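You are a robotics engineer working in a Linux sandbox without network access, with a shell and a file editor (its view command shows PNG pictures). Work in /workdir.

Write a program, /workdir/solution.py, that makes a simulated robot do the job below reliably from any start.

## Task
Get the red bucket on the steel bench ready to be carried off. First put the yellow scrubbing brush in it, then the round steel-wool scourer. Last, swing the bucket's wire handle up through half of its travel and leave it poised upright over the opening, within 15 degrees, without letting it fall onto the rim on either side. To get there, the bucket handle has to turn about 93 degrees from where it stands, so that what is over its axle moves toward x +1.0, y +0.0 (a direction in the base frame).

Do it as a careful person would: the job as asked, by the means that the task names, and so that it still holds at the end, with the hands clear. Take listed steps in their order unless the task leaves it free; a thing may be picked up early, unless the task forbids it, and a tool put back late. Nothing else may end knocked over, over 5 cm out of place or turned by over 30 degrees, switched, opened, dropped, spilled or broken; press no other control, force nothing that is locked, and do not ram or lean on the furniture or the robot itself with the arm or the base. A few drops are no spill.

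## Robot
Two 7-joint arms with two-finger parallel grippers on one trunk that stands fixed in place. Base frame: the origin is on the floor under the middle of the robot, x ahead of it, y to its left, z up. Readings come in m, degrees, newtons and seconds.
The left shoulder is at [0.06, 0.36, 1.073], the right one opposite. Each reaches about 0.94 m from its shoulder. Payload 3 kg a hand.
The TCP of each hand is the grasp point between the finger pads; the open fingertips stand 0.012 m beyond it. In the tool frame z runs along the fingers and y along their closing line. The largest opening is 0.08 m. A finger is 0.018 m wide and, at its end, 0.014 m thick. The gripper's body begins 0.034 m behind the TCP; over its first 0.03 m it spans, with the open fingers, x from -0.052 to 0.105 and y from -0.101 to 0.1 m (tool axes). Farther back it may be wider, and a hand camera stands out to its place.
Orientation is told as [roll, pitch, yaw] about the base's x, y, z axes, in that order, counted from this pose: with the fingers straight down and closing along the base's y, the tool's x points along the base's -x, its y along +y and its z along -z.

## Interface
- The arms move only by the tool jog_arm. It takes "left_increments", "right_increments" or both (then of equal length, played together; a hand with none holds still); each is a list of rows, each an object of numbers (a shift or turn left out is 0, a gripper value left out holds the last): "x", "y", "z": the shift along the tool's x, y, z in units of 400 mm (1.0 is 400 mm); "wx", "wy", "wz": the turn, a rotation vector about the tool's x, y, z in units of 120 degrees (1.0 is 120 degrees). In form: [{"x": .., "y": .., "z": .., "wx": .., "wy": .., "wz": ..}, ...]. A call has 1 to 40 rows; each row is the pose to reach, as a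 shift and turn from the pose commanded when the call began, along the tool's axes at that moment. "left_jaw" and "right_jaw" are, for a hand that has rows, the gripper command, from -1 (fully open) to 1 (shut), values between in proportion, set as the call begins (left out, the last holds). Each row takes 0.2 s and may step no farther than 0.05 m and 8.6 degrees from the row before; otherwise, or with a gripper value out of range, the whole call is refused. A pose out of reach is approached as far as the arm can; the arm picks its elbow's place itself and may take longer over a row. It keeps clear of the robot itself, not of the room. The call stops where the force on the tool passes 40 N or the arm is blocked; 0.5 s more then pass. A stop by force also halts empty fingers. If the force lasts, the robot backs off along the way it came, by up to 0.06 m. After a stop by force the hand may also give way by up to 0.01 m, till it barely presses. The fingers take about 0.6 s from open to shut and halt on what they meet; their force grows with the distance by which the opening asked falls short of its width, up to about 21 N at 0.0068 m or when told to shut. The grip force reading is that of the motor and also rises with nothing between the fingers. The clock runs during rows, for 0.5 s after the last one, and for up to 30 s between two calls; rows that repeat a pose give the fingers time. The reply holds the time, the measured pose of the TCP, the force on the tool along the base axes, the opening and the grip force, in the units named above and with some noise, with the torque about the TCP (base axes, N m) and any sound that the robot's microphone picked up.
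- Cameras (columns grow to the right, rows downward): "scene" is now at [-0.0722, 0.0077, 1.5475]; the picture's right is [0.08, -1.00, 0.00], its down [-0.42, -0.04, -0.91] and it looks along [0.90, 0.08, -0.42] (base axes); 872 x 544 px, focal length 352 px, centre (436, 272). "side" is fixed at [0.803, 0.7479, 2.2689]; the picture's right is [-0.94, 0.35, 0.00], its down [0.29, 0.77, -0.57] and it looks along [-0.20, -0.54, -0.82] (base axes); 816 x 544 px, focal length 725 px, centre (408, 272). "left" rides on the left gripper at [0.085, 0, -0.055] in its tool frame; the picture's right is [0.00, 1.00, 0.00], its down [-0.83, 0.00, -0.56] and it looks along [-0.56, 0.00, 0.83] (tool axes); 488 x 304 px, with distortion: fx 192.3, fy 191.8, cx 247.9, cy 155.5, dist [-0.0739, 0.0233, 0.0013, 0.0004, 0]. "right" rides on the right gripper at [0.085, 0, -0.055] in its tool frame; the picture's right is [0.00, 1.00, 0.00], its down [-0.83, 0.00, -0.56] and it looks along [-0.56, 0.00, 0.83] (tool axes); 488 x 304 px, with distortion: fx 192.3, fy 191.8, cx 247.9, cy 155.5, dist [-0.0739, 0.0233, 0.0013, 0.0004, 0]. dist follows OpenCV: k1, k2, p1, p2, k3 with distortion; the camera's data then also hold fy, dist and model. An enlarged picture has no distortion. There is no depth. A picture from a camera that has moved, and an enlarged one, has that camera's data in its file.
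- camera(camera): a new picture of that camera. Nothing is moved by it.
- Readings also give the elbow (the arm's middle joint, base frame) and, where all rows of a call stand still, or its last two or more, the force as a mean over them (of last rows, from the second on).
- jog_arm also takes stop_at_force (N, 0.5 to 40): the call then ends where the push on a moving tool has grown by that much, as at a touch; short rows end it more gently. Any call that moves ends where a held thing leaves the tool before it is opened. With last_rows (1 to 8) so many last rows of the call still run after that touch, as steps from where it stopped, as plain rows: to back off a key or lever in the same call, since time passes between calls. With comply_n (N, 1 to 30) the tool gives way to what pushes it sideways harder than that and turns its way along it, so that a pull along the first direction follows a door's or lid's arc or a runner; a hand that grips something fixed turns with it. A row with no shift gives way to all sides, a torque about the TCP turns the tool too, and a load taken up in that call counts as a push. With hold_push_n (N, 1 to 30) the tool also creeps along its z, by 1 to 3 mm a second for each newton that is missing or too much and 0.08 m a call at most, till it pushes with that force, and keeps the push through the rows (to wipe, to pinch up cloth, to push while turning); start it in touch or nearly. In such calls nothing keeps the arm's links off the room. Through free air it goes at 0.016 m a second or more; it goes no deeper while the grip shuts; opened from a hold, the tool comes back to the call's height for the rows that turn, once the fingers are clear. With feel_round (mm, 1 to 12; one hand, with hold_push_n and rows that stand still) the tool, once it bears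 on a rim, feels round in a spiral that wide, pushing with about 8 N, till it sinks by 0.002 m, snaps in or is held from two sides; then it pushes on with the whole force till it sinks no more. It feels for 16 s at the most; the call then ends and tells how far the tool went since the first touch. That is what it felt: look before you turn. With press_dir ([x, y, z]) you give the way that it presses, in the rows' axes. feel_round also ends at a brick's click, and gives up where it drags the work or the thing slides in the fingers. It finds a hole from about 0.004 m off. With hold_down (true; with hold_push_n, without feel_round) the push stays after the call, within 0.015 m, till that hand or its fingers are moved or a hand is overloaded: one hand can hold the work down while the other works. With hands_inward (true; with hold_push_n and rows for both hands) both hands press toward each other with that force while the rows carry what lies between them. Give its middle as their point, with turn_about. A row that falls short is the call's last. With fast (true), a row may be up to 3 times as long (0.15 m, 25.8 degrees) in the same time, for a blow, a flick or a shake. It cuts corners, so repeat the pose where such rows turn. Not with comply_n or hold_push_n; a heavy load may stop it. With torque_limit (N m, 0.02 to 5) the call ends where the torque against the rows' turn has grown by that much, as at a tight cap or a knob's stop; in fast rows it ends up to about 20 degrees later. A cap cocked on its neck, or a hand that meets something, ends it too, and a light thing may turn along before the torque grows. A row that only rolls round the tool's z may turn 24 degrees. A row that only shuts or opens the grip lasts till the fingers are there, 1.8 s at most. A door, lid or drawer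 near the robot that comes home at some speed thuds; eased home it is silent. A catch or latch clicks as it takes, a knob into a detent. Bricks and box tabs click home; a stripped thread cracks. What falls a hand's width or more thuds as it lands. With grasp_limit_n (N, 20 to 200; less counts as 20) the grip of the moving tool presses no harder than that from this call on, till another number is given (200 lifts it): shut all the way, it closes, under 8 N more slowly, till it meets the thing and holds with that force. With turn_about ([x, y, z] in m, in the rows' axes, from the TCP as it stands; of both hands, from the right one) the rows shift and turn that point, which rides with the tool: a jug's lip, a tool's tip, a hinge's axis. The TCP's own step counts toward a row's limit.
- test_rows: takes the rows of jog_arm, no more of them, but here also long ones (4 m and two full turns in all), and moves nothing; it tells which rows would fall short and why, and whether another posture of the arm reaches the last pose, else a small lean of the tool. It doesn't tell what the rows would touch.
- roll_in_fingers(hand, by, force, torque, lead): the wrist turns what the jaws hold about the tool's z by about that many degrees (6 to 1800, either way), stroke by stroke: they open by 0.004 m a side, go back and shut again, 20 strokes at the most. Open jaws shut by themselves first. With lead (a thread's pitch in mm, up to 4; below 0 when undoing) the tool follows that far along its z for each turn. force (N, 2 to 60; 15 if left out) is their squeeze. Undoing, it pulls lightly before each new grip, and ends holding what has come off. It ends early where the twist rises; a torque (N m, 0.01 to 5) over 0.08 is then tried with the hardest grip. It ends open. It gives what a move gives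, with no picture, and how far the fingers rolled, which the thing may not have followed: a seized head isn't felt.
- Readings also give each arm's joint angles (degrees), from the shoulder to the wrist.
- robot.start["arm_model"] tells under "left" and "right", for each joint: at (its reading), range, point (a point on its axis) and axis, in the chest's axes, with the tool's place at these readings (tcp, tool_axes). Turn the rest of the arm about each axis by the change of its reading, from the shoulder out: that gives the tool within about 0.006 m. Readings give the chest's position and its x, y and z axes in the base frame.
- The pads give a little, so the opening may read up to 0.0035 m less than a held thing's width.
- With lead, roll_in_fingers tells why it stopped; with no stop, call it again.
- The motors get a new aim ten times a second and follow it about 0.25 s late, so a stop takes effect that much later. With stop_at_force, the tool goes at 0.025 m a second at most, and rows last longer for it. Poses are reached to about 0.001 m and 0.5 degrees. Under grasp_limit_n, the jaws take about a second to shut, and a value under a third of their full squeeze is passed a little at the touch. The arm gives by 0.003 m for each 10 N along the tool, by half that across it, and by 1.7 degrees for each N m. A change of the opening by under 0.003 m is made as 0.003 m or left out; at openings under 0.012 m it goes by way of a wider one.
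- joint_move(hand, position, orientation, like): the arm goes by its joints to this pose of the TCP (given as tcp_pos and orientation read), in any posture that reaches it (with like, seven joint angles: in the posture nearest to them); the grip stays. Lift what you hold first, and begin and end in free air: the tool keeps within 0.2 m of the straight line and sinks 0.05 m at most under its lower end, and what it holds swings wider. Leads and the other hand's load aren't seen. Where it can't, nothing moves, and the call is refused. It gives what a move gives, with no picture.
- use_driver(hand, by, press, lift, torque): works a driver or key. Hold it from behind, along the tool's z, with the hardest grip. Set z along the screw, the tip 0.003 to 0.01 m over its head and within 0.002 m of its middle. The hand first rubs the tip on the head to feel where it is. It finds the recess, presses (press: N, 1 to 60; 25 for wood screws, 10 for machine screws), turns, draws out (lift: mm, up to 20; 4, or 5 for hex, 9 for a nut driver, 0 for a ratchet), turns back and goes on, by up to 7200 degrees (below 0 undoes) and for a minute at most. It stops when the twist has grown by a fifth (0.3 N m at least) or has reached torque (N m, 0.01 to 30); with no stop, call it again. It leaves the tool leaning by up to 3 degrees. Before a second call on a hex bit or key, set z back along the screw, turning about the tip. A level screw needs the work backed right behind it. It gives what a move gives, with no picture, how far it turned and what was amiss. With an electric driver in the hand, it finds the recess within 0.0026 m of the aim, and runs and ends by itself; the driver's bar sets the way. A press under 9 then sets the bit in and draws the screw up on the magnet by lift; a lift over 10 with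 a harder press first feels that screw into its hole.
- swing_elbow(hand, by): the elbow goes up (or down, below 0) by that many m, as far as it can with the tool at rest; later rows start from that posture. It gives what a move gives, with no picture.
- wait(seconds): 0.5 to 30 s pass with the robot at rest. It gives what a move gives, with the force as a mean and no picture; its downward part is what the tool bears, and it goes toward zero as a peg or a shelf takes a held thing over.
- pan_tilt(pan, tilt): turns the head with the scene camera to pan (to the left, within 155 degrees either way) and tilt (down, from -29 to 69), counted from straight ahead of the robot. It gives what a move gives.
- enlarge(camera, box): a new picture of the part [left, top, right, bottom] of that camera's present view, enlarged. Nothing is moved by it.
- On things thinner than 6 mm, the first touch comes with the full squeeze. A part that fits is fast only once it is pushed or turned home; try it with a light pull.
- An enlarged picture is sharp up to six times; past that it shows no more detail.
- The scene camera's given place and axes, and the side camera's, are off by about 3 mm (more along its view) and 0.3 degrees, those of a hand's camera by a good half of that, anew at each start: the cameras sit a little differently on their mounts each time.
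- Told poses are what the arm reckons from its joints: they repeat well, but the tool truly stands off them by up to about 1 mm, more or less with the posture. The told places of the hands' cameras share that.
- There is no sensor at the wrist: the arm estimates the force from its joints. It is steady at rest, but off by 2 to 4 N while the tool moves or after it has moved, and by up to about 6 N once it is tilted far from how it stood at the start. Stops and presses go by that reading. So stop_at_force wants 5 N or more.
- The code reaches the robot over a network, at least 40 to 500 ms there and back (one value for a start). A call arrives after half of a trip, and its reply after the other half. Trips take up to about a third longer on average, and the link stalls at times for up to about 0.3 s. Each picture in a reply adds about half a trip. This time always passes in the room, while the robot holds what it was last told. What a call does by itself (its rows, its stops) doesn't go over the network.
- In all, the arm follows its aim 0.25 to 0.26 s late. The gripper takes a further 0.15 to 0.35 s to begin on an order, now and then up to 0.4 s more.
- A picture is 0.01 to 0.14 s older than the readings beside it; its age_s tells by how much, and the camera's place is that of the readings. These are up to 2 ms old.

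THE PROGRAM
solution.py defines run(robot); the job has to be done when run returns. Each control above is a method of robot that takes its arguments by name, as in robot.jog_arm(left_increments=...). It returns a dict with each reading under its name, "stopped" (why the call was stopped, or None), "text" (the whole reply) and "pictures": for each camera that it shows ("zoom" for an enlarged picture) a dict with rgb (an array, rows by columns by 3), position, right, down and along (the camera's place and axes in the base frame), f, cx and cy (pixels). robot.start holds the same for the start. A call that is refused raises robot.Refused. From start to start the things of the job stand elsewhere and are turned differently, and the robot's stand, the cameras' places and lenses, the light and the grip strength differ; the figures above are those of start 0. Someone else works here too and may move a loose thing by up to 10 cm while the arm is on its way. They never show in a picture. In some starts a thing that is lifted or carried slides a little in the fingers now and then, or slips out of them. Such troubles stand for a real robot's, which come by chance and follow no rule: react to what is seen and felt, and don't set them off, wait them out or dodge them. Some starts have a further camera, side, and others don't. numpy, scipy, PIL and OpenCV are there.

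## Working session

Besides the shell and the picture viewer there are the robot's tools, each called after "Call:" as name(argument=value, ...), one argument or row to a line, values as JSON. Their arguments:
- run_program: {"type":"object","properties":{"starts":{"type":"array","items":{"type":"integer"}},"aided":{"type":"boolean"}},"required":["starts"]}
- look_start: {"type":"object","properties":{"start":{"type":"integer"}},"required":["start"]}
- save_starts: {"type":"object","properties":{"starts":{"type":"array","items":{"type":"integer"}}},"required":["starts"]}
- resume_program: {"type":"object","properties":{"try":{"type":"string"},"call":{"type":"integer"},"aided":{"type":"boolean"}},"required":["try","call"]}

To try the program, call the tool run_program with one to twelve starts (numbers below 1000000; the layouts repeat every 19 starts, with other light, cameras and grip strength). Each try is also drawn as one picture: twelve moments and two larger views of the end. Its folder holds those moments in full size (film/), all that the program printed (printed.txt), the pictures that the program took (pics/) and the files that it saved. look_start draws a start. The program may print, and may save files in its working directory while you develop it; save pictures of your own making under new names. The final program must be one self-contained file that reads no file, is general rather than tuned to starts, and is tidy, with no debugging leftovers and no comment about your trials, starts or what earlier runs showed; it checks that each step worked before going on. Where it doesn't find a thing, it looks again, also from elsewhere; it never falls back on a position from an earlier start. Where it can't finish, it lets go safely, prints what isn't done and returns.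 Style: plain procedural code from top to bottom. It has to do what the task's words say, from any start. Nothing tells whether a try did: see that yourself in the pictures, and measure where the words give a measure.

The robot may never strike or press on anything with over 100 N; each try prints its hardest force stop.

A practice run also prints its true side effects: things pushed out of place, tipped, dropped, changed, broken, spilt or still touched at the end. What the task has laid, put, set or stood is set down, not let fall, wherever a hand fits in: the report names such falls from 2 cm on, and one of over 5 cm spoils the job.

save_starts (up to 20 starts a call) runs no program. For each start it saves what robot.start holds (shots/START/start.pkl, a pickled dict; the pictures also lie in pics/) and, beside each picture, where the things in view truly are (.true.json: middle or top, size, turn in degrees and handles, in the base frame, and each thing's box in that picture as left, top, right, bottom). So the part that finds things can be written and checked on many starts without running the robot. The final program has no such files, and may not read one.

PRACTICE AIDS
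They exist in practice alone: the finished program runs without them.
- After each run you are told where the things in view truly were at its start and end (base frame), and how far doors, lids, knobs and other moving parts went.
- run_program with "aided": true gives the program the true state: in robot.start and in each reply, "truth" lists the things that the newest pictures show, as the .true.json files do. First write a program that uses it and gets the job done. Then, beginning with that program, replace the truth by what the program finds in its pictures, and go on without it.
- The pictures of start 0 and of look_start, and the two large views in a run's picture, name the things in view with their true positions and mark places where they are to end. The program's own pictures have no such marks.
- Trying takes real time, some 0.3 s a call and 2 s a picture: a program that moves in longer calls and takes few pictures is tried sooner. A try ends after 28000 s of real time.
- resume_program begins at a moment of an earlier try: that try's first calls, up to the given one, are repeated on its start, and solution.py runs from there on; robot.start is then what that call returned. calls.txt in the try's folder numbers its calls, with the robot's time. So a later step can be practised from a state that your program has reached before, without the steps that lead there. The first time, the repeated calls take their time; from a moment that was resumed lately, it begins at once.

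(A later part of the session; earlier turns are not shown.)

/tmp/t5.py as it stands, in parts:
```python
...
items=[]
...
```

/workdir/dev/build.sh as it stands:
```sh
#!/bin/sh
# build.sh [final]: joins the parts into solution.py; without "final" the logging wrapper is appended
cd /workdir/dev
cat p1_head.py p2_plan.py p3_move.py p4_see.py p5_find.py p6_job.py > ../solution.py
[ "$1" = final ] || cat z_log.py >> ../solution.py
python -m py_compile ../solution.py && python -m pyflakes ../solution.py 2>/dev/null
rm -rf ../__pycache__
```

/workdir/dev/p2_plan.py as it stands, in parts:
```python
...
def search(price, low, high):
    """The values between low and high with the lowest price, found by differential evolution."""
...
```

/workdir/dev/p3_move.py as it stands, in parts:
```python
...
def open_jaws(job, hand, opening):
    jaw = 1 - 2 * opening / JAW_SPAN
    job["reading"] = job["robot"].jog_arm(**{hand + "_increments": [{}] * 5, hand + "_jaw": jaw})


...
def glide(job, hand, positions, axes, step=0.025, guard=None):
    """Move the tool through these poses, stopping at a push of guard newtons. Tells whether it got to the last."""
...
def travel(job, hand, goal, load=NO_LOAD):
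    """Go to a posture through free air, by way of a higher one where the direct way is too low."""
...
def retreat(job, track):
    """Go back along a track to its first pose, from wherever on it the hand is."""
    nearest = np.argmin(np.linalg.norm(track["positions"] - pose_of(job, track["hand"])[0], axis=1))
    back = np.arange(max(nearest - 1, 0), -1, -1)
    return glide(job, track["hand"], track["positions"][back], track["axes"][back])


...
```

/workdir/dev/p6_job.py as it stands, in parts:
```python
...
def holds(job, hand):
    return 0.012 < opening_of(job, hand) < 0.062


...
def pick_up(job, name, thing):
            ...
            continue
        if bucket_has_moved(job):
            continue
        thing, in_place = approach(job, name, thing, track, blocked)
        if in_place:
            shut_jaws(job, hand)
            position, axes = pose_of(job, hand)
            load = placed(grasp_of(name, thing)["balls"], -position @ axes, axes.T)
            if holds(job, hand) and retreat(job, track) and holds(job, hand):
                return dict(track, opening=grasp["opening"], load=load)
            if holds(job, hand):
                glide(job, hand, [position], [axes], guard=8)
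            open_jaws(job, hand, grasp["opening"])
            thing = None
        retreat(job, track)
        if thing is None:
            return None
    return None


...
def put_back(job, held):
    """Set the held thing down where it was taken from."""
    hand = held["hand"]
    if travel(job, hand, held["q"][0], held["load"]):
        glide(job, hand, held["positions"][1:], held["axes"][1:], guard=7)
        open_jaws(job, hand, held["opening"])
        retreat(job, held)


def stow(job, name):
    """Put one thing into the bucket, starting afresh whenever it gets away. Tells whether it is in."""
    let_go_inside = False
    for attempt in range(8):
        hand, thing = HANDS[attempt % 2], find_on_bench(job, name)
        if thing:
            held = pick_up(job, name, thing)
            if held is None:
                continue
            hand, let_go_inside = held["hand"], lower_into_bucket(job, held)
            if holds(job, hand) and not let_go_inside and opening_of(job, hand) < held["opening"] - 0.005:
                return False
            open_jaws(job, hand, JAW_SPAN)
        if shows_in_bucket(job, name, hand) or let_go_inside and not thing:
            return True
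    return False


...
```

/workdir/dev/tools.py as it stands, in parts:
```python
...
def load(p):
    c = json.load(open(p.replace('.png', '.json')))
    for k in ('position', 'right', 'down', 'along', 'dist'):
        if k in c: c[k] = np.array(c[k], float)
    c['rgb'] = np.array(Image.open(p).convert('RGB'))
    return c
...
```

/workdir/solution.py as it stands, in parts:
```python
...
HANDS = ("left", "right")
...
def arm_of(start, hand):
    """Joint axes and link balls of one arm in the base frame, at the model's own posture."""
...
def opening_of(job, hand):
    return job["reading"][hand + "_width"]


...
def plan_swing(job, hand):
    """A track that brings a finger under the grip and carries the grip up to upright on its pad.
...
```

```bash
cd /workdir/dev; python - <<'E'
def sub(f,a,b):
    s=open(f).read(); assert s.count(a)==1,(f,a,s.count(a)); open(f,'w').write(s.replace(a,b))
f='p6_job.py'
sub(f,'''            if holds(job, hand) and not let_go_inside and opening_of(job, hand) < held["opening"] - 0.005:
                return False
''','')
sub(f,'''            if holds(job, hand) and retreat(job, track) and holds(job, hand):
                return dict(track, opening=grasp["opening"], load=load)
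            if holds(job, hand):
                glide(job, hand, [position], [axes], guard=8)
''','''            if holds(job, hand):
                retreat(job, track)
            if holds(job, hand):
                return dict(track, opening=grasp["opening"], load=load)
''')
sub(f,'''    if travel(job, hand, held["q"][0], held["load"]):
        glide(job, hand, held["positions"][1:], held["axes"][1:], guard=7)
        open_jaws(job, hand, held["opening"])
        retreat(job, held)
''','''    travel(job, hand, held["q"][0], held["load"])
    glide(job, hand, held["positions"], held["axes"], guard=7)
    open_jaws(job, hand, held["opening"])
    retreat(job, held)
''')
sub('p3_move.py','''    return glide(job, track["hand"], track["positions"][back], track["axes"][back])''','''    glide(job, track["hand"], track["positions"][back], track["axes"][back])''')
E
cat > undefined.py <<'E'
# crude check for undefined and unused global names in solution.py
import ast,builtins,re
src=open('/workdir/solution.py').read().split('# ======== development')[0]; t=ast.parse(src)
top=set()
for n in t.body:
    if isinstance(n,ast.FunctionDef): top.add(n.name)
    elif isinstance(n,ast.Assign): top|={x.id for a in n.targets for x in ast.walk(a) if isinstance(x,ast.Name)}
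    elif isinstance(n,(ast.Import,ast.ImportFrom)): top|={a.asname or a.name for a in n.names}
used=set()
for n in t.body:
    loads={x.id for x in ast.walk(n) if isinstance(x,ast.Name) and isinstance(x.ctx,ast.Load)}; used|=loads
    if isinstance(n,ast.FunctionDef):
        stores={x.id for x in ast.walk(n) if isinstance(x,ast.Name) and isinstance(x.ctx,ast.Store)}|{x.arg for x in ast.walk(n) if isinstance(x,ast.arg)}|{x.name for x in ast.walk(n) if isinstance(x,ast.FunctionDef) and x is not n}
        bad=loads-stores-top-set(dir(builtins))
        if bad: print('undefined in',n.name,bad)
        un=stores-loads-{'_'}
        if un: print('unused in',n.name,un)
print('unused globals',top-used-{'run'})
for i,l in enumerate(src.split('\n')):
    if len(l)>120: print('long',i+1,len(l))
E
sed -i 's#python -m py_compile ../solution.py.*#python -m py_compile ../solution.py \&\& python undefined.py#' build.sh; ./build.sh
```

```text
unused globals set()
long 651 124
long 823 122
```

Call:
run_program(
  starts=[20,27,30,31,32,33,34,35,36,37,39,48],
  aided=true,
)

```text
start 20: the program ran to its end; ended at 227 s after 86 calls; force stops 0; side effects: none; picture: runs/011_start20/film.png
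truly, at the start (base frame, m): scrubbing brush middle [0.854, -0.456, 0.897], turned 71.0 degrees; bucket middle [0.855, -0.051, 0.987], turned -90.0 degrees; steel scourer middle [0.748, 0.215, 0.872], turned -16.0 degrees; bucket handle middle [0.722, -0.051, 1.093], turned to 93.0 degrees (shut 93.0, open -93.0)
truly, at the end (base frame, m): scrubbing brush middle [0.875, -0.057, 0.901], turned -173.0 degrees; bucket middle [0.855, -0.051, 0.987], turned -90.0 degrees; steel scourer middle [0.865, 0.004, 0.892], turned 173.0 degrees; bucket handle middle [0.854, -0.051, 1.233], turned to 0.5 degrees (shut 93.0, open -93.0)
truly, parts that move: bucket handle turns from 93 (shut) to -93 (open) degrees: 93 at the start, 0.5 to 93 on the way, 0.5 at the end; utensil drawer slides from 0 (shut) to 400 (open) mm: 0 at the start, 0 to 0 on the way, 0 at the end; sanitiser pump slides from 0 (shut) to 20 (open) mm: -0 at the start, -0 to -0 on the way, -0 at the end; cutlery drawer slides from 0 (shut) to 400 (open) mm: 0 at the start, 0 to 0 on the way, 0 at the end; towel drawer slides from 0 (shut) to 400 (open) mm: 0 at the start, 0 to 0 on the way, 0 at the end
The brush and the scourer are in the bucket, and its handle stands upright.

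start 27: the program ran to its end; ended at 202 s after 70 calls; force stops 0; side effects: none; picture: runs/011_start27/film.png
truly, at the start (base frame, m): scrubbing brush middle [0.688, -0.366, 0.897], turned 64.0 degrees; bucket middle [0.755, 0.1, 0.987], turned -90.0 degrees; steel scourer middle [0.645, 0.193, 0.872], turned 105.0 degrees; bucket handle middle [0.623, 0.1, 1.093], turned to 93.0 degrees (shut 93.0, open -93.0)
truly, at the end (base frame, m): scrubbing brush middle [0.76, 0.113, 0.901], turned -141.0 degrees; bucket middle [0.756, 0.1, 0.987], turned -90.0 degrees; steel scourer middle [0.717, 0.16, 0.892], turned -73.0 degrees; bucket handle middle [0.754, 0.1, 1.233], turned to 0.8 degrees (shut 93.0, open -93.0)
truly, parts that move: bucket handle turns from 93 (shut) to -93 (open) degrees: 93 at the start, 0.8 to 93 on the way, 0.8 at the end; utensil drawer slides from 0 (shut) to 400 (open) mm: 0 at the start, 0 to 0 on the way, 0 at the end; cutlery drawer slides from 0 (shut) to 400 (open) mm: 0 at the start, 0 to 0 on the way, 0 at the end; dish soap pump slides from 0 (shut) to 20 (open) mm: -0 at the start, -0 to -0 on the way, -0 at the end
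The brush and the scourer are in the bucket, and its handle stands upright.

start 30: the program ran to its end; ended at 194 s after 70 calls; force stops 0; side effects: none; picture: runs/011_start30/film.png
truly, at the start (base frame, m): scrubbing brush middle [0.711, -0.241, 0.897], turned 54.0 degrees; bucket middle [0.805, 0.099, 0.987], turned -90.0 degrees; steel scourer middle [0.667, 0.278, 0.872], turned -91.0 degrees; bucket handle middle [0.672, 0.099, 1.093], turned to 93.0 degrees (shut 93.0, open -93.0)
truly, at the end (base frame, m): scrubbing brush middle [0.824, 0.108, 0.901], turned -145.0 degrees; bucket middle [0.806, 0.1, 0.987], turned -90.0 degrees; steel scourer middle [0.741, 0.1, 0.891], turned -117.0 degrees; bucket handle middle [0.807, 0.1, 1.233], turned to -0.3 degrees (shut 93.0, open -93.0)
truly, parts that move: bucket handle turns from 93 (shut) to -93 (open) degrees: 93 at the start, -0.3 to 93 on the way, -0.3 at the end; utensil drawer slides from 0 (shut) to 400 (open) mm: 0 at the start, 0 to 0 on the way, 0 at the end; towel drawer slides from 0 (shut) to 400 (open) mm: 0 at the start, 0 to 0 on the way, 0 at the end
The brush and the scourer are in the bucket, and its handle stands upright.

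start 31: the program ran to its end; ended at 232 s after 81 calls; force stops 0; side effects: none; picture: runs/011_start31/film.png
truly, at the start (base frame, m): scrubbing brush middle [0.732, -0.542, 0.897], turned -106.0 degrees; bucket middle [0.805, -0.001, 0.987], turned -90.0 degrees; steel scourer middle [0.735, 0.277, 0.872], turned 78.0 degrees; bucket handle middle [0.672, -0.001, 1.093], turned to 93.0 degrees (shut 93.0, open -93.0)
truly, at the end (base frame, m): scrubbing brush middle [0.808, 0.004, 0.901], turned 17.0 degrees; bucket middle [0.806, -0.001, 0.987], turned -90.0 degrees; steel scourer middle [0.8, -0.073, 0.892], turned 173.0 degrees; bucket handle middle [0.802, -0.001, 1.233], turned to 1.4 degrees (shut 93.0, open -93.0)
truly, parts that move: bucket handle turns from 93 (shut) to -93 (open) degrees: 93 at the start, 1.4 to 93 on the way, 1.4 at the end; utensil drawer slides from 0 (shut) to 400 (open) mm: 0 at the start, 0 to 0 on the way, 0 at the end; cutlery drawer slides from 0 (shut) to 400 (open) mm: 0 at the start, 0 to 0 on the way, 0 at the end
The brush and the scourer are in the bucket, and its handle stands upright.

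start 32: the program ran to its end; ended at 206 s after 70 calls; force stops 0; side effects: none; picture: runs/011_start32/film.png
truly, at the start (base frame, m): scrubbing brush middle [0.662, -0.15, 0.897], turned 42.0 degrees; bucket middle [0.755, 0.099, 0.987], turned -90.0 degrees; steel scourer middle [0.668, 0.282, 0.872], turned -86.0 degrees; bucket handle middle [0.622, 0.099, 1.093], turned to 93.0 degrees (shut 93.0, open -93.0)
truly, at the end (base frame, m): scrubbing brush middle [0.747, 0.095, 0.901], turned -154.0 degrees; bucket middle [0.756, 0.1, 0.987], turned -90.0 degrees; steel scourer middle [0.773, 0.038, 0.876], turned -177.0 degrees; bucket handle middle [0.756, 0.1, 1.233], turned to 0.1 degrees (shut 93.0, open -93.0)
truly, parts that move: bucket handle turns from 93 (shut) to -93 (open) degrees: 93 at the start, 0.1 to 93 on the way, 0.1 at the end; utensil drawer slides from 0 (shut) to 400 (open) mm: 0 at the start, 0 to 0 on the way, 0 at the end; towel drawer slides from 0 (shut) to 400 (open) mm: 0 at the start, 0 to 0 on the way, 0 at the end
The brush and the scourer are in the bucket, and its handle stands upright.

start 33: the program ran to its end; ended at 229 s after 81 calls; force stops 0; side effects: none; picture: runs/011_start33/film.png
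truly, at the start (base frame, m): scrubbing brush middle [0.588, -0.267, 0.897], turned 136.0 degrees; bucket middle [0.655, 0.049, 0.987], turned -90.0 degrees; steel scourer middle [0.695, 0.296, 0.872], turned 6.0 degrees; bucket handle middle [0.522, 0.049, 1.093], turned to 93.0 degrees (shut 93.0, open -93.0)
truly, at the end (base frame, m): scrubbing brush middle [0.647, 0.045, 0.901], turned 166.0 degrees; bucket middle [0.655, 0.049, 0.987], turned -90.0 degrees; steel scourer middle [0.655, 0.112, 0.876], turned 27.0 degrees; bucket handle middle [0.653, 0.049, 1.233], turned to 0.9 degrees (shut 93.0, open -93.0)
truly, parts that move: bucket handle turns from 93 (shut) to -93 (open) degrees: 93 at the start, 0.9 to 93 on the way, 0.9 at the end; utensil drawer slides from 0 (shut) to 400 (open) mm: 0 at the start, 0 to 0 on the way, 0 at the end; towel drawer slides from 0 (shut) to 400 (open) mm: 0 at the start, 0 to 0 on the way, 0 at the end; dish soap pump slides from 0 (shut) to 20 (open) mm: -0 at the start, -0 to -0 on the way, -0 at the end
The brush and the scourer are in the bucket, and its handle stands upright.

start 34: the program ran to its end; ended at 199 s after 70 calls; force stops 0; side effects: none; picture: runs/011_start34/film.png
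truly, at the start (base frame, m): scrubbing brush middle [0.613, -0.57, 0.897], turned 150.0 degrees; bucket middle [0.705, -0.001, 0.987], turned -90.0 degrees; steel scourer middle [0.723, 0.186, 0.872], turned 75.0 degrees; bucket handle middle [0.572, -0.001, 1.093], turned to 93.0 degrees (shut 93.0, open -93.0)
truly, at the end (base frame, m): scrubbing brush middle [0.698, 0.004, 0.901], turned -156.0 degrees; bucket middle [0.706, -0.001, 0.987], turned -90.0 degrees; steel scourer middle [0.737, -0.058, 0.876], turned 49.0 degrees; bucket handle middle [0.705, -0.001, 1.233], turned to 0.6 degrees (shut 93.0, open -93.0)
truly, parts that move: bucket handle turns from 93 (shut) to -93 (open) degrees: 93 at the start, 0.6 to 93 on the way, 0.6 at the end; cutlery drawer slides from 0 (shut) to 400 (open) mm: 0 at the start, 0 to 0 on the way, 0 at the end; utensil drawer slides from 0 (shut) to 400 (open) mm: 0 at the start, 0 to 0 on the way, 0 at the end
The brush and the scourer are in the bucket, and its handle stands upright.

start 35: the program ran to its end; ended at 192 s after 70 calls; force stops 0; side effects: none; picture: runs/011_start35/film.png
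truly, at the start (base frame, m): scrubbing brush middle [0.689, -0.383, 0.897], turned 163.0 degrees; bucket middle [0.755, 0.049, 0.987], turned -90.0 degrees; steel scourer middle [0.699, 0.255, 0.872], turned 33.0 degrees; bucket handle middle [0.622, 0.049, 1.093], turned to 93.0 degrees (shut 93.0, open -93.0)
truly, at the end (base frame, m): scrubbing brush middle [0.737, 0.077, 0.901], turned 32.0 degrees; bucket middle [0.755, 0.049, 0.987], turned -90.0 degrees; steel scourer middle [0.769, -0.014, 0.876], turned -40.0 degrees; bucket handle middle [0.755, 0.049, 1.233], turned to -0.0 degrees (shut 93.0, open -93.0)
truly, parts that move: bucket handle turns from 93 (shut) to -93 (open) degrees: 93 at the start, -0 to 93 on the way, -0 at the end; utensil drawer slides from 0 (shut) to 400 (open) mm: 0 at the start, 0 to 0 on the way, 0 at the end; cutlery drawer slides from 0 (shut) to 400 (open) mm: 0 at the start, 0 to 0 on the way, 0 at the end; towel drawer slides from 0 (shut) to 400 (open) mm: 0 at the start, 0 to 0 on the way, 0 at the end
The brush and the scourer are in the bucket, and its handle stands upright.

start 36: the program ran to its end; ended at 218 s after 83 calls; force stops 0; side effects: none; picture: runs/011_start36/film.png
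truly, at the start (base frame, m): scrubbing brush middle [0.582, -0.463, 0.897], turned 45.0 degrees; bucket middle [0.655, -0.001, 0.987], turned -90.0 degrees; steel scourer middle [0.751, 0.31, 0.872], turned 30.0 degrees; bucket handle middle [0.522, -0.001, 1.093], turned to 93.0 degrees (shut 93.0, open -93.0)
truly, at the end (base frame, m): scrubbing brush middle [0.645, 0.002, 0.901], turned 19.0 degrees; bucket middle [0.656, -0.001, 0.987], turned -90.0 degrees; steel scourer middle [0.63, 0.061, 0.891], turned 17.0 degrees; bucket handle middle [0.655, -0.001, 1.233], turned to 0.2 degrees (shut 93.0, open -93.0)
truly, parts that move: bucket handle turns from 93 (shut) to -93 (open) degrees: 93 at the start, 0.2 to 93 on the way, 0.2 at the end; utensil drawer slides from 0 (shut) to 400 (open) mm: 0 at the start, 0 to 0 on the way, 0 at the end; cutlery drawer slides from 0 (shut) to 400 (open) mm: 0 at the start, 0 to 0 on the way, 0 at the end; dish soap pump slides from 0 (shut) to 20 (open) mm: -0 at the start, -0 to -0 on the way, -0 at the end
The brush and the scourer are in the bucket, and its handle stands upright.

start 37: the program ran to its end; ended at 187 s after 69 calls; force stops 0; side effects: none; picture: runs/011_start37/film.png
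truly, at the start (base frame, m): scrubbing brush middle [0.616, -0.418, 0.897], turned -33.0 degrees; bucket middle [0.705, 0.049, 0.987], turned -90.0 degrees; steel scourer middle [0.577, 0.344, 0.872], turned 47.0 degrees; bucket handle middle [0.572, 0.049, 1.093], turned to 93.0 degrees (shut 93.0, open -93.0)
truly, at the end (base frame, m): scrubbing brush middle [0.698, 0.054, 0.901], turned 3.0 degrees; bucket middle [0.705, 0.049, 0.987], turned -90.0 degrees; steel scourer middle [0.696, 0.051, 0.96], turned 40.0 degrees; bucket handle middle [0.704, 0.049, 1.233], turned to 0.7 degrees (shut 93.0, open -93.0)
truly, parts that move: bucket handle turns from 93 (shut) to -93 (open) degrees: 93 at the start, 0.7 to 93 on the way, 0.7 at the end; utensil drawer slides from 0 (shut) to 400 (open) mm: 0 at the start, 0 to 0 on the way, 0 at the end; cutlery drawer slides from 0 (shut) to 400 (open) mm: 0 at the start, 0 to 0 on the way, 0 at the end; dish soap pump slides from 0 (shut) to 20 (open) mm: -0 at the start, -0 to -0 on the way, -0 at the end
The brush and the scourer are in the bucket, and its handle stands upright.

start 39: the program ran to its end; ended at 197 s after 73 calls; force stops 0; side effects: none; picture: runs/011_start39/film.png
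truly, at the start (base frame, m): scrubbing brush middle [0.854, -0.456, 0.897], turned 71.0 degrees; bucket middle [0.855, -0.051, 0.987], turned -90.0 degrees; steel scourer middle [0.748, 0.215, 0.872], turned -16.0 degrees; bucket handle middle [0.722, -0.051, 1.093], turned to 93.0 degrees (shut 93.0, open -93.0)
truly, at the end (base frame, m): scrubbing brush middle [0.869, -0.036, 0.901], turned -150.0 degrees; bucket middle [0.857, -0.051, 0.987], turned -90.0 degrees; steel scourer middle [0.809, -0.115, 0.893], turned 136.0 degrees; bucket handle middle [0.852, -0.051, 1.233], turned to 1.8 degrees (shut 93.0, open -93.0)
truly, parts that move: bucket handle turns from 93 (shut) to -93 (open) degrees: 93 at the start, 1.8 to 93 on the way, 1.8 at the end; utensil drawer slides from 0 (shut) to 400 (open) mm: 0 at the start, 0 to 0 on the way, 0 at the end; sanitiser pump slides from 0 (shut) to 20 (open) mm: -0 at the start, -0 to -0 on the way, -0 at the end; towel drawer slides from 0 (shut) to 400 (open) mm: 0 at the start, 0 to 0 on the way, 0 at the end; cutlery drawer slides from 0 (shut) to 400 (open) mm: 0 at the start, 0 to 0 on the way, 0 at the end
The brush and the scourer are in the bucket, and its handle stands upright.

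start 48: the program ran to its end; ended at 230 s after 86 calls; force stops 0; side effects: none; picture: runs/011_start48/film.png
truly, at the start (base frame, m): scrubbing brush middle [0.761, -0.402, 0.897], turned 151.0 degrees; bucket middle [0.805, 0.149, 0.987], turned -90.0 degrees; steel scourer middle [0.93, 0.448, 0.872], turned -86.0 degrees; bucket handle middle [0.672, 0.149, 1.093], turned to 93.0 degrees (shut 93.0, open -93.0)
truly, at the end (base frame, m): scrubbing brush middle [0.81, 0.198, 0.901], turned -1.0 degrees; bucket middle [0.806, 0.15, 0.987], turned -90.0 degrees; steel scourer middle [0.785, 0.088, 0.876], turned 58.0 degrees; bucket handle middle [0.805, 0.15, 1.233], turned to 0.4 degrees (shut 93.0, open -93.0)
truly, parts that move: bucket handle turns from 93 (shut) to -93 (open) degrees: 93 at the start, 0.4 to 93 on the way, 0.4 at the end; cutlery drawer slides from 0 (shut) to 400 (open) mm: 0 at the start, 0 to 0 on the way, 0 at the end; utensil drawer slides from 0 (shut) to 400 (open) mm: 0 at the start, 0 to 0 on the way, 0 at the end
The brush and the scourer are in the bucket, and its handle stands upright.
```

```bash
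cd /workdir; for d in runs/011_*; do echo == $d; grep -E -A2 'TRUTH bucket \[' $d/out.txt | tail -n +4 | grep -E 'TRUTH bucket \[|#' | cut -c1-170; grep -E '!!|heard' $d/out.txt | cut -c1-260 | head -8; done
```

```text
== runs/011_start20
    !! REFUSED joint_move it found no way there; nothing moved
    #66 t170 jog_arm left 5 [0.8539, 0.0003, 1.0792] F [0.7, -0.6, 1.7] w 0.0799  ['heard: thud']
== runs/011_start27
     TRUTH bucket [0.756, 0.1, 0.987] -90.0 0 
  #64 t193 jog_arm left 38 [0.7769, 0.1017, 1.2558] F [-0.2, -1.6, -2.8] w 0.07  
    #50 t146 jog_arm left 9 [0.7463, 0.1035, 0.9782] F [1.8, -1.4, 0.1] w 0.0388 !! stopped in row 9 (left hand): the force on the tool changed by as much as was asked; the commanded pose now lies on the row's line, as far along as the tool got 
== runs/011_start30
       TRUTH bucket [0.806, 0.099, 0.987] -90.0 0 
    #26 t75 jog_arm right 5 [0.8017, 0.1026, 1.051] F [-1.9, 0.7, 0.8] w 0.0522  
     TRUTH bucket [0.806, 0.1, 0.987] -90.0 0 
  #64 t186 jog_arm left 39 [0.8296, 0.0984, 1.2549] F [-0.9, -2.1, -1.6] w 0.0696  
== runs/011_start31
     TRUTH bucket [0.806, -0.001, 0.987] -90.0 0 
      #44 t115 jog_arm left 4 [0.7388, 0.2745, 0.8921] F [0.7, -4.3, 0.2] w 0.0795 !! stopped in row 4 (left hand): the force on the tool changed by as much as was asked; the commanded pose now lies on the row's line, as far along as the tool got 
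== runs/011_start32
     TRUTH bucket [0.756, 0.1, 0.987] -90.0 0 
    #50 t146 jog_arm left 9 [0.7478, 0.0885, 0.9616] F [-1.7, -1.5, 4.3] w 0.0406 !! stopped in row 9 (left hand): the force on the tool changed by as much as was asked; the commanded pose now lies on the row's line, as far along as the tool got 
== runs/011_start33
    #61 t176 jog_arm left 9 [0.646, 0.0565, 0.9658] F [0.2, 0.6, -0.3] w 0.0394 !! stopped in row 9 (left hand): the force on the tool changed by as much as was asked; the commanded pose now lies on the row's line, as far along as the tool got 
== runs/011_start34
     TRUTH bucket [0.706, -0.001, 0.987] -90.0 0 
== runs/011_start35
    #50 t138 jog_arm left 9 [0.7499, 0.0484, 0.9601] F [1.2, 0.7, 0.5] w 0.0378 !! stopped in row 9 (left hand): the force on the tool changed by as much as was asked; the commanded pose now lies on the row's line, as far along as the tool got 
== runs/011_start36
     TRUTH bucket [0.656, -0.001, 0.987] -90.0 0 
    #63 t167 jog_arm left 9 [0.6514, 0.0069, 0.9629] F [1.2, 0.2, -0.4] w 0.0409 !! stopped in row 9 (left hand): the force on the tool changed by as much as was asked; the commanded pose now lies on the row's line, as far along as the tool got 
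== runs/011_start37
    #49 t134 jog_arm left 9 [0.6972, 0.0524, 0.9629] F [0.0, 0.1, -0.3] w 0.0401 !! stopped in row 9 (left hand): the force on the tool changed by as much as was asked; the commanded pose now lies on the row's line, as far along as the tool got 
== runs/011_start39
     TRUTH bucket [0.857, -0.051, 0.987] -90.0 0 
    #53 t141 jog_arm left 5 [0.8121, -0.0836, 1.0748] F [-3.2, 0.2, 1.9] w 0.08  ['heard: thud']
== runs/011_start48
       TRUTH bucket [0.805, 0.15, 0.987] -90.0 0 
    #28 t72 jog_arm right 5 [0.7819, 0.1541, 1.0867] F [-0.8, 2.0, -0.3] w 0.0517  ['heard: thud']
     TRUTH bucket [0.806, 0.15, 0.987] -90.0 0 
    !! REFUSED joint_move it found no way there; nothing moved
    #28 t72 jog_arm right 5 [0.7819, 0.1541, 1.0867] F [-0.8, 2.0, -0.3] w 0.0517  ['heard: thud']
```

```bash
cd /workdir; for s in 39 31 34; do echo == $s; sed -n '/^raise_handle\.\.\./,$p' runs/011_start$s/out.txt | cut -c1-190 | head -22; done; echo; grep -n -B12 -A22 '#44 ' runs/011_start31/out.txt | cut -c1-230; for d in runs/008_* runs/009_*; do grep -c 'TRUTH bucket \[' $d/out.txt; done | tr '\n' ' '
```

```text
== 39
raise_handle...
  fit_bucket (<view 28>) [0.8563, -0.0524, 0.8536] -> [0.8556, -0.0523, 0.8536]
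  plan_swing  left -> {price 0.7650, fault 0.0346, hand left}
  plan_swing  right -> {price 0.0316, fault 0.0000, hand right}
  #60 t160 joint_move left  [0.7238, 0.3212, 1.326] F [-0.7, 0.4, 3.1] w 0.08  
  #61 t163 joint_move left  [0.4619, 0.5065, 1.3537] F [-1.6, 0.0, 1.7] w 0.08  
  #62 t165 jog_arm right 5 [0.4622, -0.5061, 1.3542] F [-1.7, -2.0, -0.2] w 0.0698  
  #63 t171 joint_move right  [0.7257, -0.4909, 1.2298] F [-2.8, -1.3, -0.8] w 0.0698  
  #64 t174 joint_move right  [0.6119, -0.0517, 1.1515] F [-1.8, -0.1, -1.7] w 0.0698  
  fit_bucket (<view 29>) [0.8563, -0.0524, 0.8536] -> [0.8566, -0.0523, 0.8536]
  fit_bucket (<view 30>) [0.8529, -0.0525, 0.8536] -> [0.8524, -0.0531, 0.8536]
  fit_handle <view 30> [0.8525, -0.0529, 0.8536] <(40,)> <(60,)> -> {facing 3.1279, bail 1.5967}
     TRUTH scrubbing brush [0.869, -0.036, 0.901] -150.0 0 
     TRUTH bucket [0.857, -0.051, 0.987] -90.0 0 
     TRUTH steel scourer [0.809, -0.115, 0.893] 136.0 108 
     TRUTH bucket handle [0.852, -0.051, 1.233] None None 1.9
  #67 t189 jog_arm right 38 [0.8716, -0.0528, 1.2599] F [-1.3, 1.2, -0.1] w 0.0698  
     TRUTH bucket handle [0.852, -0.051, 1.233] None None 1.8
  #68 t191 jog_arm right 7 [0.82, -0.0675, 1.2795] F [-2.3, 1.4, -1.4] w 0.0698  
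  #69 t194 wait right  [0.8201, -0.0677, 1.2796] F [-3.2, 1.1, -1.5] w 0.0698  
  check_handle... right
    fit_bucket (<view 31>) [0.8525, -0.0529, 0.8536] -> [0.8554, -0.0515, 0.8536]
== 31
raise_handle...
  fit_bucket (<view 31>) [0.7972, 0.0027, 0.8548] -> [0.7973, 0.003, 0.8548]
  plan_swing  left -> {price 0.0289, fault 0.0000, hand left}
  plan_swing  right -> {price 0.0217, fault 0.0000, hand right}
  #68 t194 joint_move left  [0.6663, 0.325, 1.3147] F [1.6, 0.0, -0.1] w 0.08  
  #69 t196 joint_move left  [0.462, 0.506, 1.3538] F [0.4, -0.9, -0.4] w 0.08  
  #70 t198 jog_arm right 5 [0.462, -0.5063, 1.3535] F [-0.7, 0.6, -1.2] w 0.0696  
  #71 t205 joint_move right  [0.7179, -0.4944, 1.2261] F [0.3, -0.1, 2.3] w 0.0696  
  #72 t208 joint_move right  [0.5606, -0.0045, 1.1549] F [-0.4, -1.2, 0.6] w 0.0696  
  fit_bucket (<view 32>) [0.7972, 0.0027, 0.8548] -> [0.7942, 0.0014, 0.8548]
  fit_bucket (<view 33>) [0.8005, -0.0027, 0.8549] -> [0.8018, -0.0016, 0.8549]
  fit_handle <view 33> [0.8013, -0.0019, 0.8549] <(40,)> <(60,)> -> {facing 3.1298, bail 1.6092}
     TRUTH scrubbing brush [0.808, 0.004, 0.901] 17.0 0 
     TRUTH bucket [0.806, -0.001, 0.987] -90.0 0 
     TRUTH steel scourer [0.8, -0.073, 0.892] 173.0 116 
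     TRUTH bucket handle [0.802, -0.001, 1.233] None None 1.4
  #75 t223 jog_arm right 39 [0.8223, -0.0009, 1.2581] F [0.0, 0.7, 0.2] w 0.0696  
  #76 t225 jog_arm right 7 [0.7756, -0.0204, 1.2849] F [0.1, -0.6, 0.6] w 0.0696  
  #77 t228 wait right  [0.7758, -0.0206, 1.2853] F [0.0, -0.3, 0.9] w 0.0696  
  check_handle... right
    fit_bucket (<view 34>) [0.8013, -0.0019, 0.8549] -> [0.8035, -0.0025, 0.8549]
    fit_handle <view 34> [0.8028, -0.0023, 0.8549] <(40,)> <(193,)> -> {facing 3.1519, bail 0.0286}
== 34
raise_handle...
  fit_bucket (<view 28>) [0.7028, 0.0073, 0.857] -> [0.702, 0.0078, 0.857]
  plan_swing  left -> {price 0.0107, fault 0.0000, hand left}
  plan_swing  right -> {price 0.0095, fault 0.0000, hand right}
  #58 t163 joint_move left  [0.4613, 0.5062, 1.3534] F [-0.6, -0.3, -0.7] w 0.0802  
  #59 t165 jog_arm right 5 [0.4621, -0.5061, 1.3537] F [-1.6, -1.3, -0.6] w 0.0695  
  #60 t172 joint_move right  [0.5957, -0.5649, 1.1469] F [-0.8, -1.2, -2.0] w 0.0695  
  #61 t175 joint_move right  [0.4656, -0.001, 1.1582] F [-3.1, -3.4, -0.6] w 0.0695  
  fit_bucket (<view 29>) [0.7028, 0.0073, 0.857] -> [0.7009, 0.0067, 0.857]
  fit_bucket (<view 30>) [0.7043, -0.0012, 0.8571] -> [0.7028, -0.004, 0.857]
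  fit_handle <view 30> [0.7033, -0.0031, 0.8571] <(40,)> <(60,)> -> {facing 3.1329, bail 1.6190}
     TRUTH scrubbing brush [0.698, 0.004, 0.901] -156.0 0 
     TRUTH bucket [0.706, -0.001, 0.987] -90.0 0 
     TRUTH steel scourer [0.737, -0.058, 0.876] 49.0 180 
     TRUTH bucket handle [0.705, -0.001, 1.233] None None 0.6
  #64 t191 jog_arm right 38 [0.7269, -0.0026, 1.2555] F [-0.9, -1.5, -0.5] w 0.0695  
  #65 t193 jog_arm right 7 [0.6902, -0.0123, 1.2947] F [-1.4, -2.6, -0.4] w 0.0695  
  #66 t195 wait right  [0.6902, -0.0122, 1.2944] F [-1.2, -2.4, -0.5] w 0.0695  
  check_handle... right
    fit_bucket (<view 31>) [0.7033, -0.0031, 0.8571] -> [0.7057, -0.0067, 0.8571]
    fit_handle <view 31> [0.7049, -0.0055, 0.8571] <(40,)> <(193,)> -> {facing 3.1535, bail 0.0137}
    #68 t199 joint_move right  [0.4613, -0.5066, 1.3532] F [-0.9, -2.3, -1.0] w 0.0695  

63-    fit_bucket (<view 16>) [0.7972, 0.0027, 0.8548] -> [0.7972, 0.0027, 0.8548]
64-    recognise the scourer (<view 17>, <view 18>, <view 19>) [0.8034, -0.0019, 0.8548] 0.7500 0.6000 -> {middle [0.7313, 0.2756, 0.8723], yaw 0.0000, roll 0.0000, match 0.8670}
65-  find_on_bench -> {middle [0.7313, 0.2756, 0.8723], yaw 0.0000, roll 0.0000, match 0.8670}
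66-  pick_up... the scourer
67-    plan_grasp  left {point [0.7313, 0.2756, 0.8753], bar None, opening 0.0800} () -> {price 0.0231, fault 0.0000, hand left}
68-    #38 t99 jog_arm left 5 [0.4622, 0.5063, 1.3534] F [1.2, 0.6, -0.8] w 0.08  
69-    #39 t102 joint_move left  [0.731, 0.2756, 1.1703] F [0.5, -0.6, 0.6] w 0.08  
70-    fit_bucket (<view 20>) [0.7972, 0.0027, 0.8548] -> [0.7974, 0.0024, 0.8548]
71-    approach... the scourer
72-      recognise the scourer (<view 21>) [0.7313, 0.2756, 0.8548] 0.1600 0.6000 -> {middle [0.7364, 0.2776, 0.8723], yaw 0.0000, roll 0.0000, match 0.9023}
73-      #42 t112 jog_arm left 12 [0.7371, 0.2762, 0.9351] F [1.4, -1.4, -0.6] w 0.08  
74-      recognise the scourer (<view 22>) [0.7362, 0.2777, 0.8548] 0.1600 0.6000 -> {middle [0.7384, 0.2764, 0.8723], yaw 0.0000, roll 0.0000, match 0.8490}
75:      #44 t115 jog_arm left 4 [0.7388, 0.2745, 0.8921] F [0.7, -4.3, 0.2] w 0.0795 !! stopped in row 4 (left hand): the force on the tool changed by as much as was asked; the commanded pose now lies on the row's line, as far al
76-    approach -> ({middle [0.7376, 0.2768, 0.8723], yaw 0.0000, roll 0.0000, match 0.8490}, False)
77-    #45 t119 jog_arm left 14 [0.7395, 0.2789, 1.1699] F [0.5, -1.0, 0.4] w 0.08  
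78-    plan_grasp  left {point [0.7376, 0.2768, 0.8753], bar None, opening 0.0800} (<(3, 3)>) -> {price 0.0258, fault 0.0000, hand left}
79-    #46 t124 jog_arm left 5 [0.7396, 0.2788, 1.1701] F [0.4, -1.0, 0.6] w 0.08  
80-    #47 t126 joint_move left  [0.7384, 0.2816, 1.1701] F [0.4, -1.4, 0.1] w 0.08  
81-    fit_bucket (<view 23>) [0.7972, 0.0027, 0.8548] -> [0.7973, 0.0027, 0.8548]
82-    approach... the scourer
83-      recognise the scourer (<view 24>) [0.7376, 0.2768, 0.8548] 0.1600 0.6000 -> {middle [0.7331, 0.2787, 0.8723], yaw 0.0000, roll 0.0000, match 0.9112}
84-      #50 t137 jog_arm left 12 [0.7346, 0.279, 0.9355] F [0.3, -0.4, -1.0] w 0.08  
85-      recognise the scourer (<view 25>) [0.7332, 0.2787, 0.8548] 0.1600 0.6000 -> {middle [0.7366, 0.2793, 0.8723], yaw 0.0000, roll 0.0000, match 0.8341}
86-      #52 t140 jog_arm left 4 [0.7355, 0.2793, 0.8757] F [-0.2, -1.0, 0.2] w 0.08  
87-      recognise the scourer (<view 26>) [0.7356, 0.2788, 0.8548] 0.1600 0.3600 -> {middle [0.7317, 0.2765, 0.8723], yaw 0.0000, roll 0.0000, match 0.5900}
88-    approach -> ({middle [0.7356, 0.2788, 0.8723], yaw 0.0000, roll 0.0000, match 0.8341}, True)
89-       TRUTH steel scourer [0.735, 0.278, 0.873] 78.0 0 
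90-    #54 t143 jog_arm left 6 [0.7357, 0.279, 0.8756] F [1.5, -0.7, 0.0] w 0.042  
91-       TRUTH steel scourer [0.736, 0.282, 1.167] 78.0 1 
92-    #55 t147 jog_arm left 16 [0.7365, 0.2832, 1.1701] F [0.1, -1.3, -0.3] w 0.0412  
93-  pick_up -> {price 0.0258, fault 0.0000, hand left, opening 0.0800}
94-  lower_into_bucket...
95-    plan_lowering  left <(6, 4)> -> {price 0.1465, fault 0.0000, hand left}
96-       TRUTH steel scourer [0.77, 0.153, 1.172] -34.0 9 
97-    #56 t159 joint_move left  [0.7703, 0.1534, 1.1746] F [-0.7, -0.7, -0.8] w 0.0412  
3 1 1 1 2 1 1 1 1 1 1 2 1 1 1 1 2 2 
```

```bash
cd /workdir; sed -n 63,68p runs/011_start39/calls.txt; python - <<'E'
import pickle
s=pickle.load(open('/workdir/shots/1/start.pkl','rb'))
import json
src=''.join(open('/workdir/dev/'+f+'.py').read() for f in ('p1_head','p2_plan','p3_move','p4_see','p5_find','p6_job'))
L=pickle.load(open('/workdir/runs/011_start39/log.pkl','rb'))
keep={k:s[k] for k in ('arm_model','chest position','chest axes')}
import numpy as np
def plain(x):
    if isinstance(x,dict): return {k:plain(v) for k,v in x.items()}
    return np.array(x).tolist() if not isinstance(x,str) else x
src+='''
START=%r
PREV=%r
def run(robot):
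    r=robot.wait(seconds=0.5)
    job={"robot":robot,"reading":dict(r,**PREV),"arms":{h:arm_of(START,h) for h in HANDS},"bucket":{"foot":np.array([0.8525,-0.0529,0.8536]),"facing":3.1279,"bail":1.5967}}
    t=plan_swing(job,"right"); job["reading"]=r
    print(t["price"],t["positions"][0],r["right_tcp_pos"])
    for k in range(len(t["positions"])):
        glide(job,"right",t["positions"][k:k+1],t["axes"][k:k+1],0.01,guard=15)
        r=job["reading"]; T={x["name"]:x for x in r.get("truth",[])}
        print(k,r["right_tcp_pos"],r["right_orientation"],r["right_ft_force"],T["bucket"]["centre"],T["bucket"]["tilt"],T.get("bucket handle",{}).get("now"))
'''%(plain(keep),{'right_joint angles':L[28][4]['right_joint angles']})
open('/workdir/solution.py','w').write(src)
E
```

```text
63 170.9 s joint_move
64 173.8 s joint_move
65 173.9 s camera
66 174.3 s camera
67 189.0 s jog_arm
68 190.9 s jog_arm
```

Call:
resume_program(
  try="011_start39",
  call=66,
  aided=true,
)

```text
start 39: the program ran to its end; ended at 206 s after 18 calls; force stops 0; side effects: none; picture: runs/012_start39/film.png
truly, at the start (base frame, m): scrubbing brush middle [0.854, -0.456, 0.897], turned 71.0 degrees; bucket middle [0.855, -0.051, 0.987], turned -90.0 degrees; steel scourer middle [0.748, 0.215, 0.872], turned -16.0 degrees; bucket handle middle [0.722, -0.051, 1.093], turned to 93.0 degrees (shut 93.0, open -93.0)
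truly, at the end (base frame, m): scrubbing brush middle [0.869, -0.036, 0.901], turned -150.0 degrees; bucket middle [0.856, -0.051, 0.987], turned -90.0 degrees; steel scourer middle [0.809, -0.115, 0.893], turned 136.0 degrees; bucket handle middle [0.854, -0.051, 1.233], turned to 1.2 degrees (shut 93.0, open -93.0)
truly, parts that move: bucket handle turns from 93 (shut) to -93 (open) degrees: 93 at the start, 1.2 to 93 on the way, 1.2 at the end; utensil drawer slides from 0 (shut) to 400 (open) mm: 0 at the start, 0 to 0 on the way, 0 at the end; sanitiser pump slides from 0 (shut) to 20 (open) mm: -0 at the start, -0 to -0 on the way, -0 at the end; towel drawer slides from 0 (shut) to 400 (open) mm: 0 at the start, 0 to 0 on the way, 0 at the end; cutlery drawer slides from 0 (shut) to 400 (open) mm: 0 at the start, 0 to 0 on the way, 0 at the end
0.031454983083494474 [ 0.61276963 -0.04886947  1.15515908] [0.6123, -0.0519, 1.1512]
0 [0.612, -0.0489, 1.1549] [-66.7, 0.3, 89.1] [-1.0, -0.6, -0.9] [0.855, -0.051, 0.987] 0 93.0
1 [0.6684, -0.0498, 1.132] [-66.9, -0.1, 89.0] [-2.8, 0.0, 0.5] [0.855, -0.051, 0.987] 0 93.0
2 [0.7109, -0.0511, 1.1127] [-66.8, 0.2, 88.6] [-2.0, 1.1, -0.6] [0.855, -0.051, 0.987] 0 93.0
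3 [0.7168, -0.0516, 1.1375] [-59.5, -0.3, 90.3] [-1.9, 0.5, -1.9] [0.855, -0.051, 0.987] 0 85.1
4 [0.7236, -0.0513, 1.1541] [-53.4, -1.8, 91.3] [-2.1, 1.1, -0.6] [0.856, -0.051, 0.987] 0 77.9
5 [0.7301, -0.0515, 1.1725] [-48.2, -3.2, 92.7] [-1.7, -0.9, -1.2] [0.856, -0.051, 0.987] 0 70.3
6 [0.7408, -0.0512, 1.1881] [-44.1, -3.9, 93.1] [-2.3, -0.1, -2.5] [0.856, -0.051, 0.987] 0 62.7
7 [0.7541, -0.0523, 1.2018] [-40.0, -6.0, 94.0] [-2.6, 0.2, 0.9] [0.856, -0.051, 0.987] 0 55.0
8 [0.7668, -0.0512, 1.216] [-38.0, -7.3, 94.7] [-1.9, 0.0, 0.7] [0.856, -0.051, 0.987] 0 47.5
9 [0.7822, -0.0518, 1.2279] [-36.4, -8.2, 95.6] [-3.1, 0.1, 0.4] [0.856, -0.051, 0.987] 0 39.8
10 [0.7981, -0.0518, 1.2382] [-35.5, -10.1, 96.5] [-1.4, -1.0, -1.4] [0.856, -0.051, 0.987] 0 32.3
11 [0.8159, -0.0532, 1.2474] [-36.4, -11.1, 97.0] [-2.3, 0.8, -1.8] [0.856, -0.051, 0.987] 0 24.4
12 [0.834, -0.052, 1.2544] [-37.5, -12.2, 98.4] [-0.1, -1.2, -1.8] [0.856, -0.051, 0.987] 0 16.7
13 [0.8523, -0.0528, 1.2576] [-39.5, -13.7, 100.2] [-2.5, 0.4, -0.2] [0.856, -0.051, 0.987] 0 9.5
14 [0.8713, -0.0541, 1.262] [-42.7, -13.6, 101.4] [-3.0, 0.8, -0.7] [0.856, -0.051, 0.987] 0 1.2
15 [0.8586, -0.0535, 1.2514] [-42.9, -13.7, 102.2] [-3.1, 0.3, -2.0] [0.856, -0.051, 0.987] 0 1.2
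16 [0.8206, -0.0679, 1.2796] [-42.9, -13.8, 101.7] [-2.0, 1.3, 0.2] [0.856, -0.051, 0.987] 0 1.2
```

```bash
cd /workdir; dev/build.sh; cat > /tmp/t7.py <<'E'
import pickle,glob,re,numpy as np
for d in sorted(glob.glob('/workdir/runs/00[89]*')+glob.glob('/workdir/runs/011*')):
    txt=open(d+'/out.txt').read()
    if 'raise_handle...' not in txt: continue
    seg=txt[txt.index('raise_handle...'):]
    m=re.search(r'fit_handle <view (\d+)> (\[.*?\])',seg); L=pickle.load(open(d+'/log.pkl','rb')); e=L[int(m.group(1))]
    c=np.array(e[3]['bucket']['centre']); c[2]=0.855
    print(d[-11:],e[1],e[4][e[1]+'_orientation'],'est err',np.round((np.array(eval(m.group(2)))-c)*1e3,1),'moved',np.round((np.array(L[-1][3]['bucket']['centre'])-e[3]['bucket']['centre'])*1e3), L[-1][3]['bucket handle']['now'])
E
python /tmp/t7.py
```

```text
unused globals set()
long 651 124
long 823 122
008_start11 left [67.0, 1.1, -87.8] est err [-1.2 -2.2  1.8] moved [1. 0. 0.] 0.3
008_start12 right [-66.9, 0.3, 90.7] est err [-1.5 -1.   0.9] moved [0. 0. 0.] 0.1
008_start13 left [66.6, 0.4, -88.9] est err [-1.4  1.1  1. ] moved [0. 0. 0.] 0.5
/008_start4 right [-66.9, 0.1, 90.0] est err [-1.  -2.1 -0.3] moved [0. 0. 0.] 0.1
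/008_start5 left [66.1, 0.9, -88.1] est err [ 2.8  0.2 -5.5] moved [1. 0. 0.] -0.8
/008_start9 left [66.9, 0.0, -90.0] est err [-0.8  0.  -0.9] moved [0. 0. 0.] 0.5
009_start14 left [66.9, 0.0, -89.6] est err [-4.4  1.7  4.4] moved [0. 0. 0.] 1.7
009_start15 right [-66.3, 0.2, 90.0] est err [ 1.  -1.5 -2. ] moved [0. 0. 0.] -0.5
009_start16 left [66.0, 0.2, -89.8] est err [-1.4  1.4  0. ] moved [0. 0. 0.] 0.4
009_start17 left [66.6, -0.1, -89.8] est err [-3.1  4.5 -0.6] moved [0. 0. 0.] 1.2
009_start18 left [67.1, -0.1, -89.8] est err [-1.3  4.   0.2] moved [0. 0. 0.] 0.5
009_start19 left [66.4, 0.5, -89.1] est err [ 3.4 -0.3 -3.6] moved [1. 0. 0.] -1.0
009_start22 left [67.1, -0.1, -89.8] est err [-5.3  1.1  2.3] moved [0. 0. 0.] 1.9
009_start25 left [66.1, 0.6, -88.4] est err [-1.3  0.6  0.1] moved [0. 0. 0.] 0.2
009_start26 left [66.8, 0.1, -90.0] est err [-2.8  3.1  3.7] moved [0. 0. 0.] 1.4
009_start27 left [66.4, 0.5, -88.7] est err [-1.1  0.7  1.9] moved [1. 0. 0.] 0.6
009_start29 left [66.8, 0.0, -89.7] est err [-3.4  2.1  3.4] moved [0. 0. 0.] 0.3
011_start20 right [-67.4, 0.0, 89.3] est err [-3.  -0.9  0.2] moved [0. 0. 0.] 0.5
011_start27 left [65.5, -0.6, -91.4] est err [-1.7  1.5  1.8] moved [1. 0. 0.] 0.8
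011_start30 left [66.3, -0.4, -90.0] est err [ 0.7 -0.7 -1.4] moved [0. 1. 0.] -0.3
011_start31 right [-66.9, -0.1, 90.5] est err [-3.7 -0.9 -0.1] moved [1. 0. 0.] 1.4
011_start32 left [66.4, -0.1, -89.9] est err [ 1.4  0.5 -2.4] moved [1. 1. 0.] 0.1
011_start33 left [66.6, -0.6, -91.4] est err [-2.4  4.   2.1] moved [0. 0. 0.] 0.9
011_start34 right [-65.5, 0.7, 89.2] est err [-1.7 -2.1  2.1] moved [1. 0. 0.] 0.6
011_start35 left [66.6, 0.2, -89.4] est err [-0.8  0.7  0.9] moved [0. 0. 0.] -0.0
011_start36 right [-66.9, -0.8, 91.7] est err [ 0.2  1.4 -1.5] moved [1. 0. 0.] 0.2
011_start37 left [66.5, -1.2, -92.2] est err [-1.2 -1.5 -1.3] moved [0. 0. 0.] 0.7
011_start39 right [-67.9, 0.1, 89.6] est err [-2.5 -1.9 -1.4] moved [2. 0. 0.] 1.8
011_start48 left [66.1, -0.3, -90.3] est err [-0.2 -0.4 -1.8] moved [1. 0. 0.] 0.4
```

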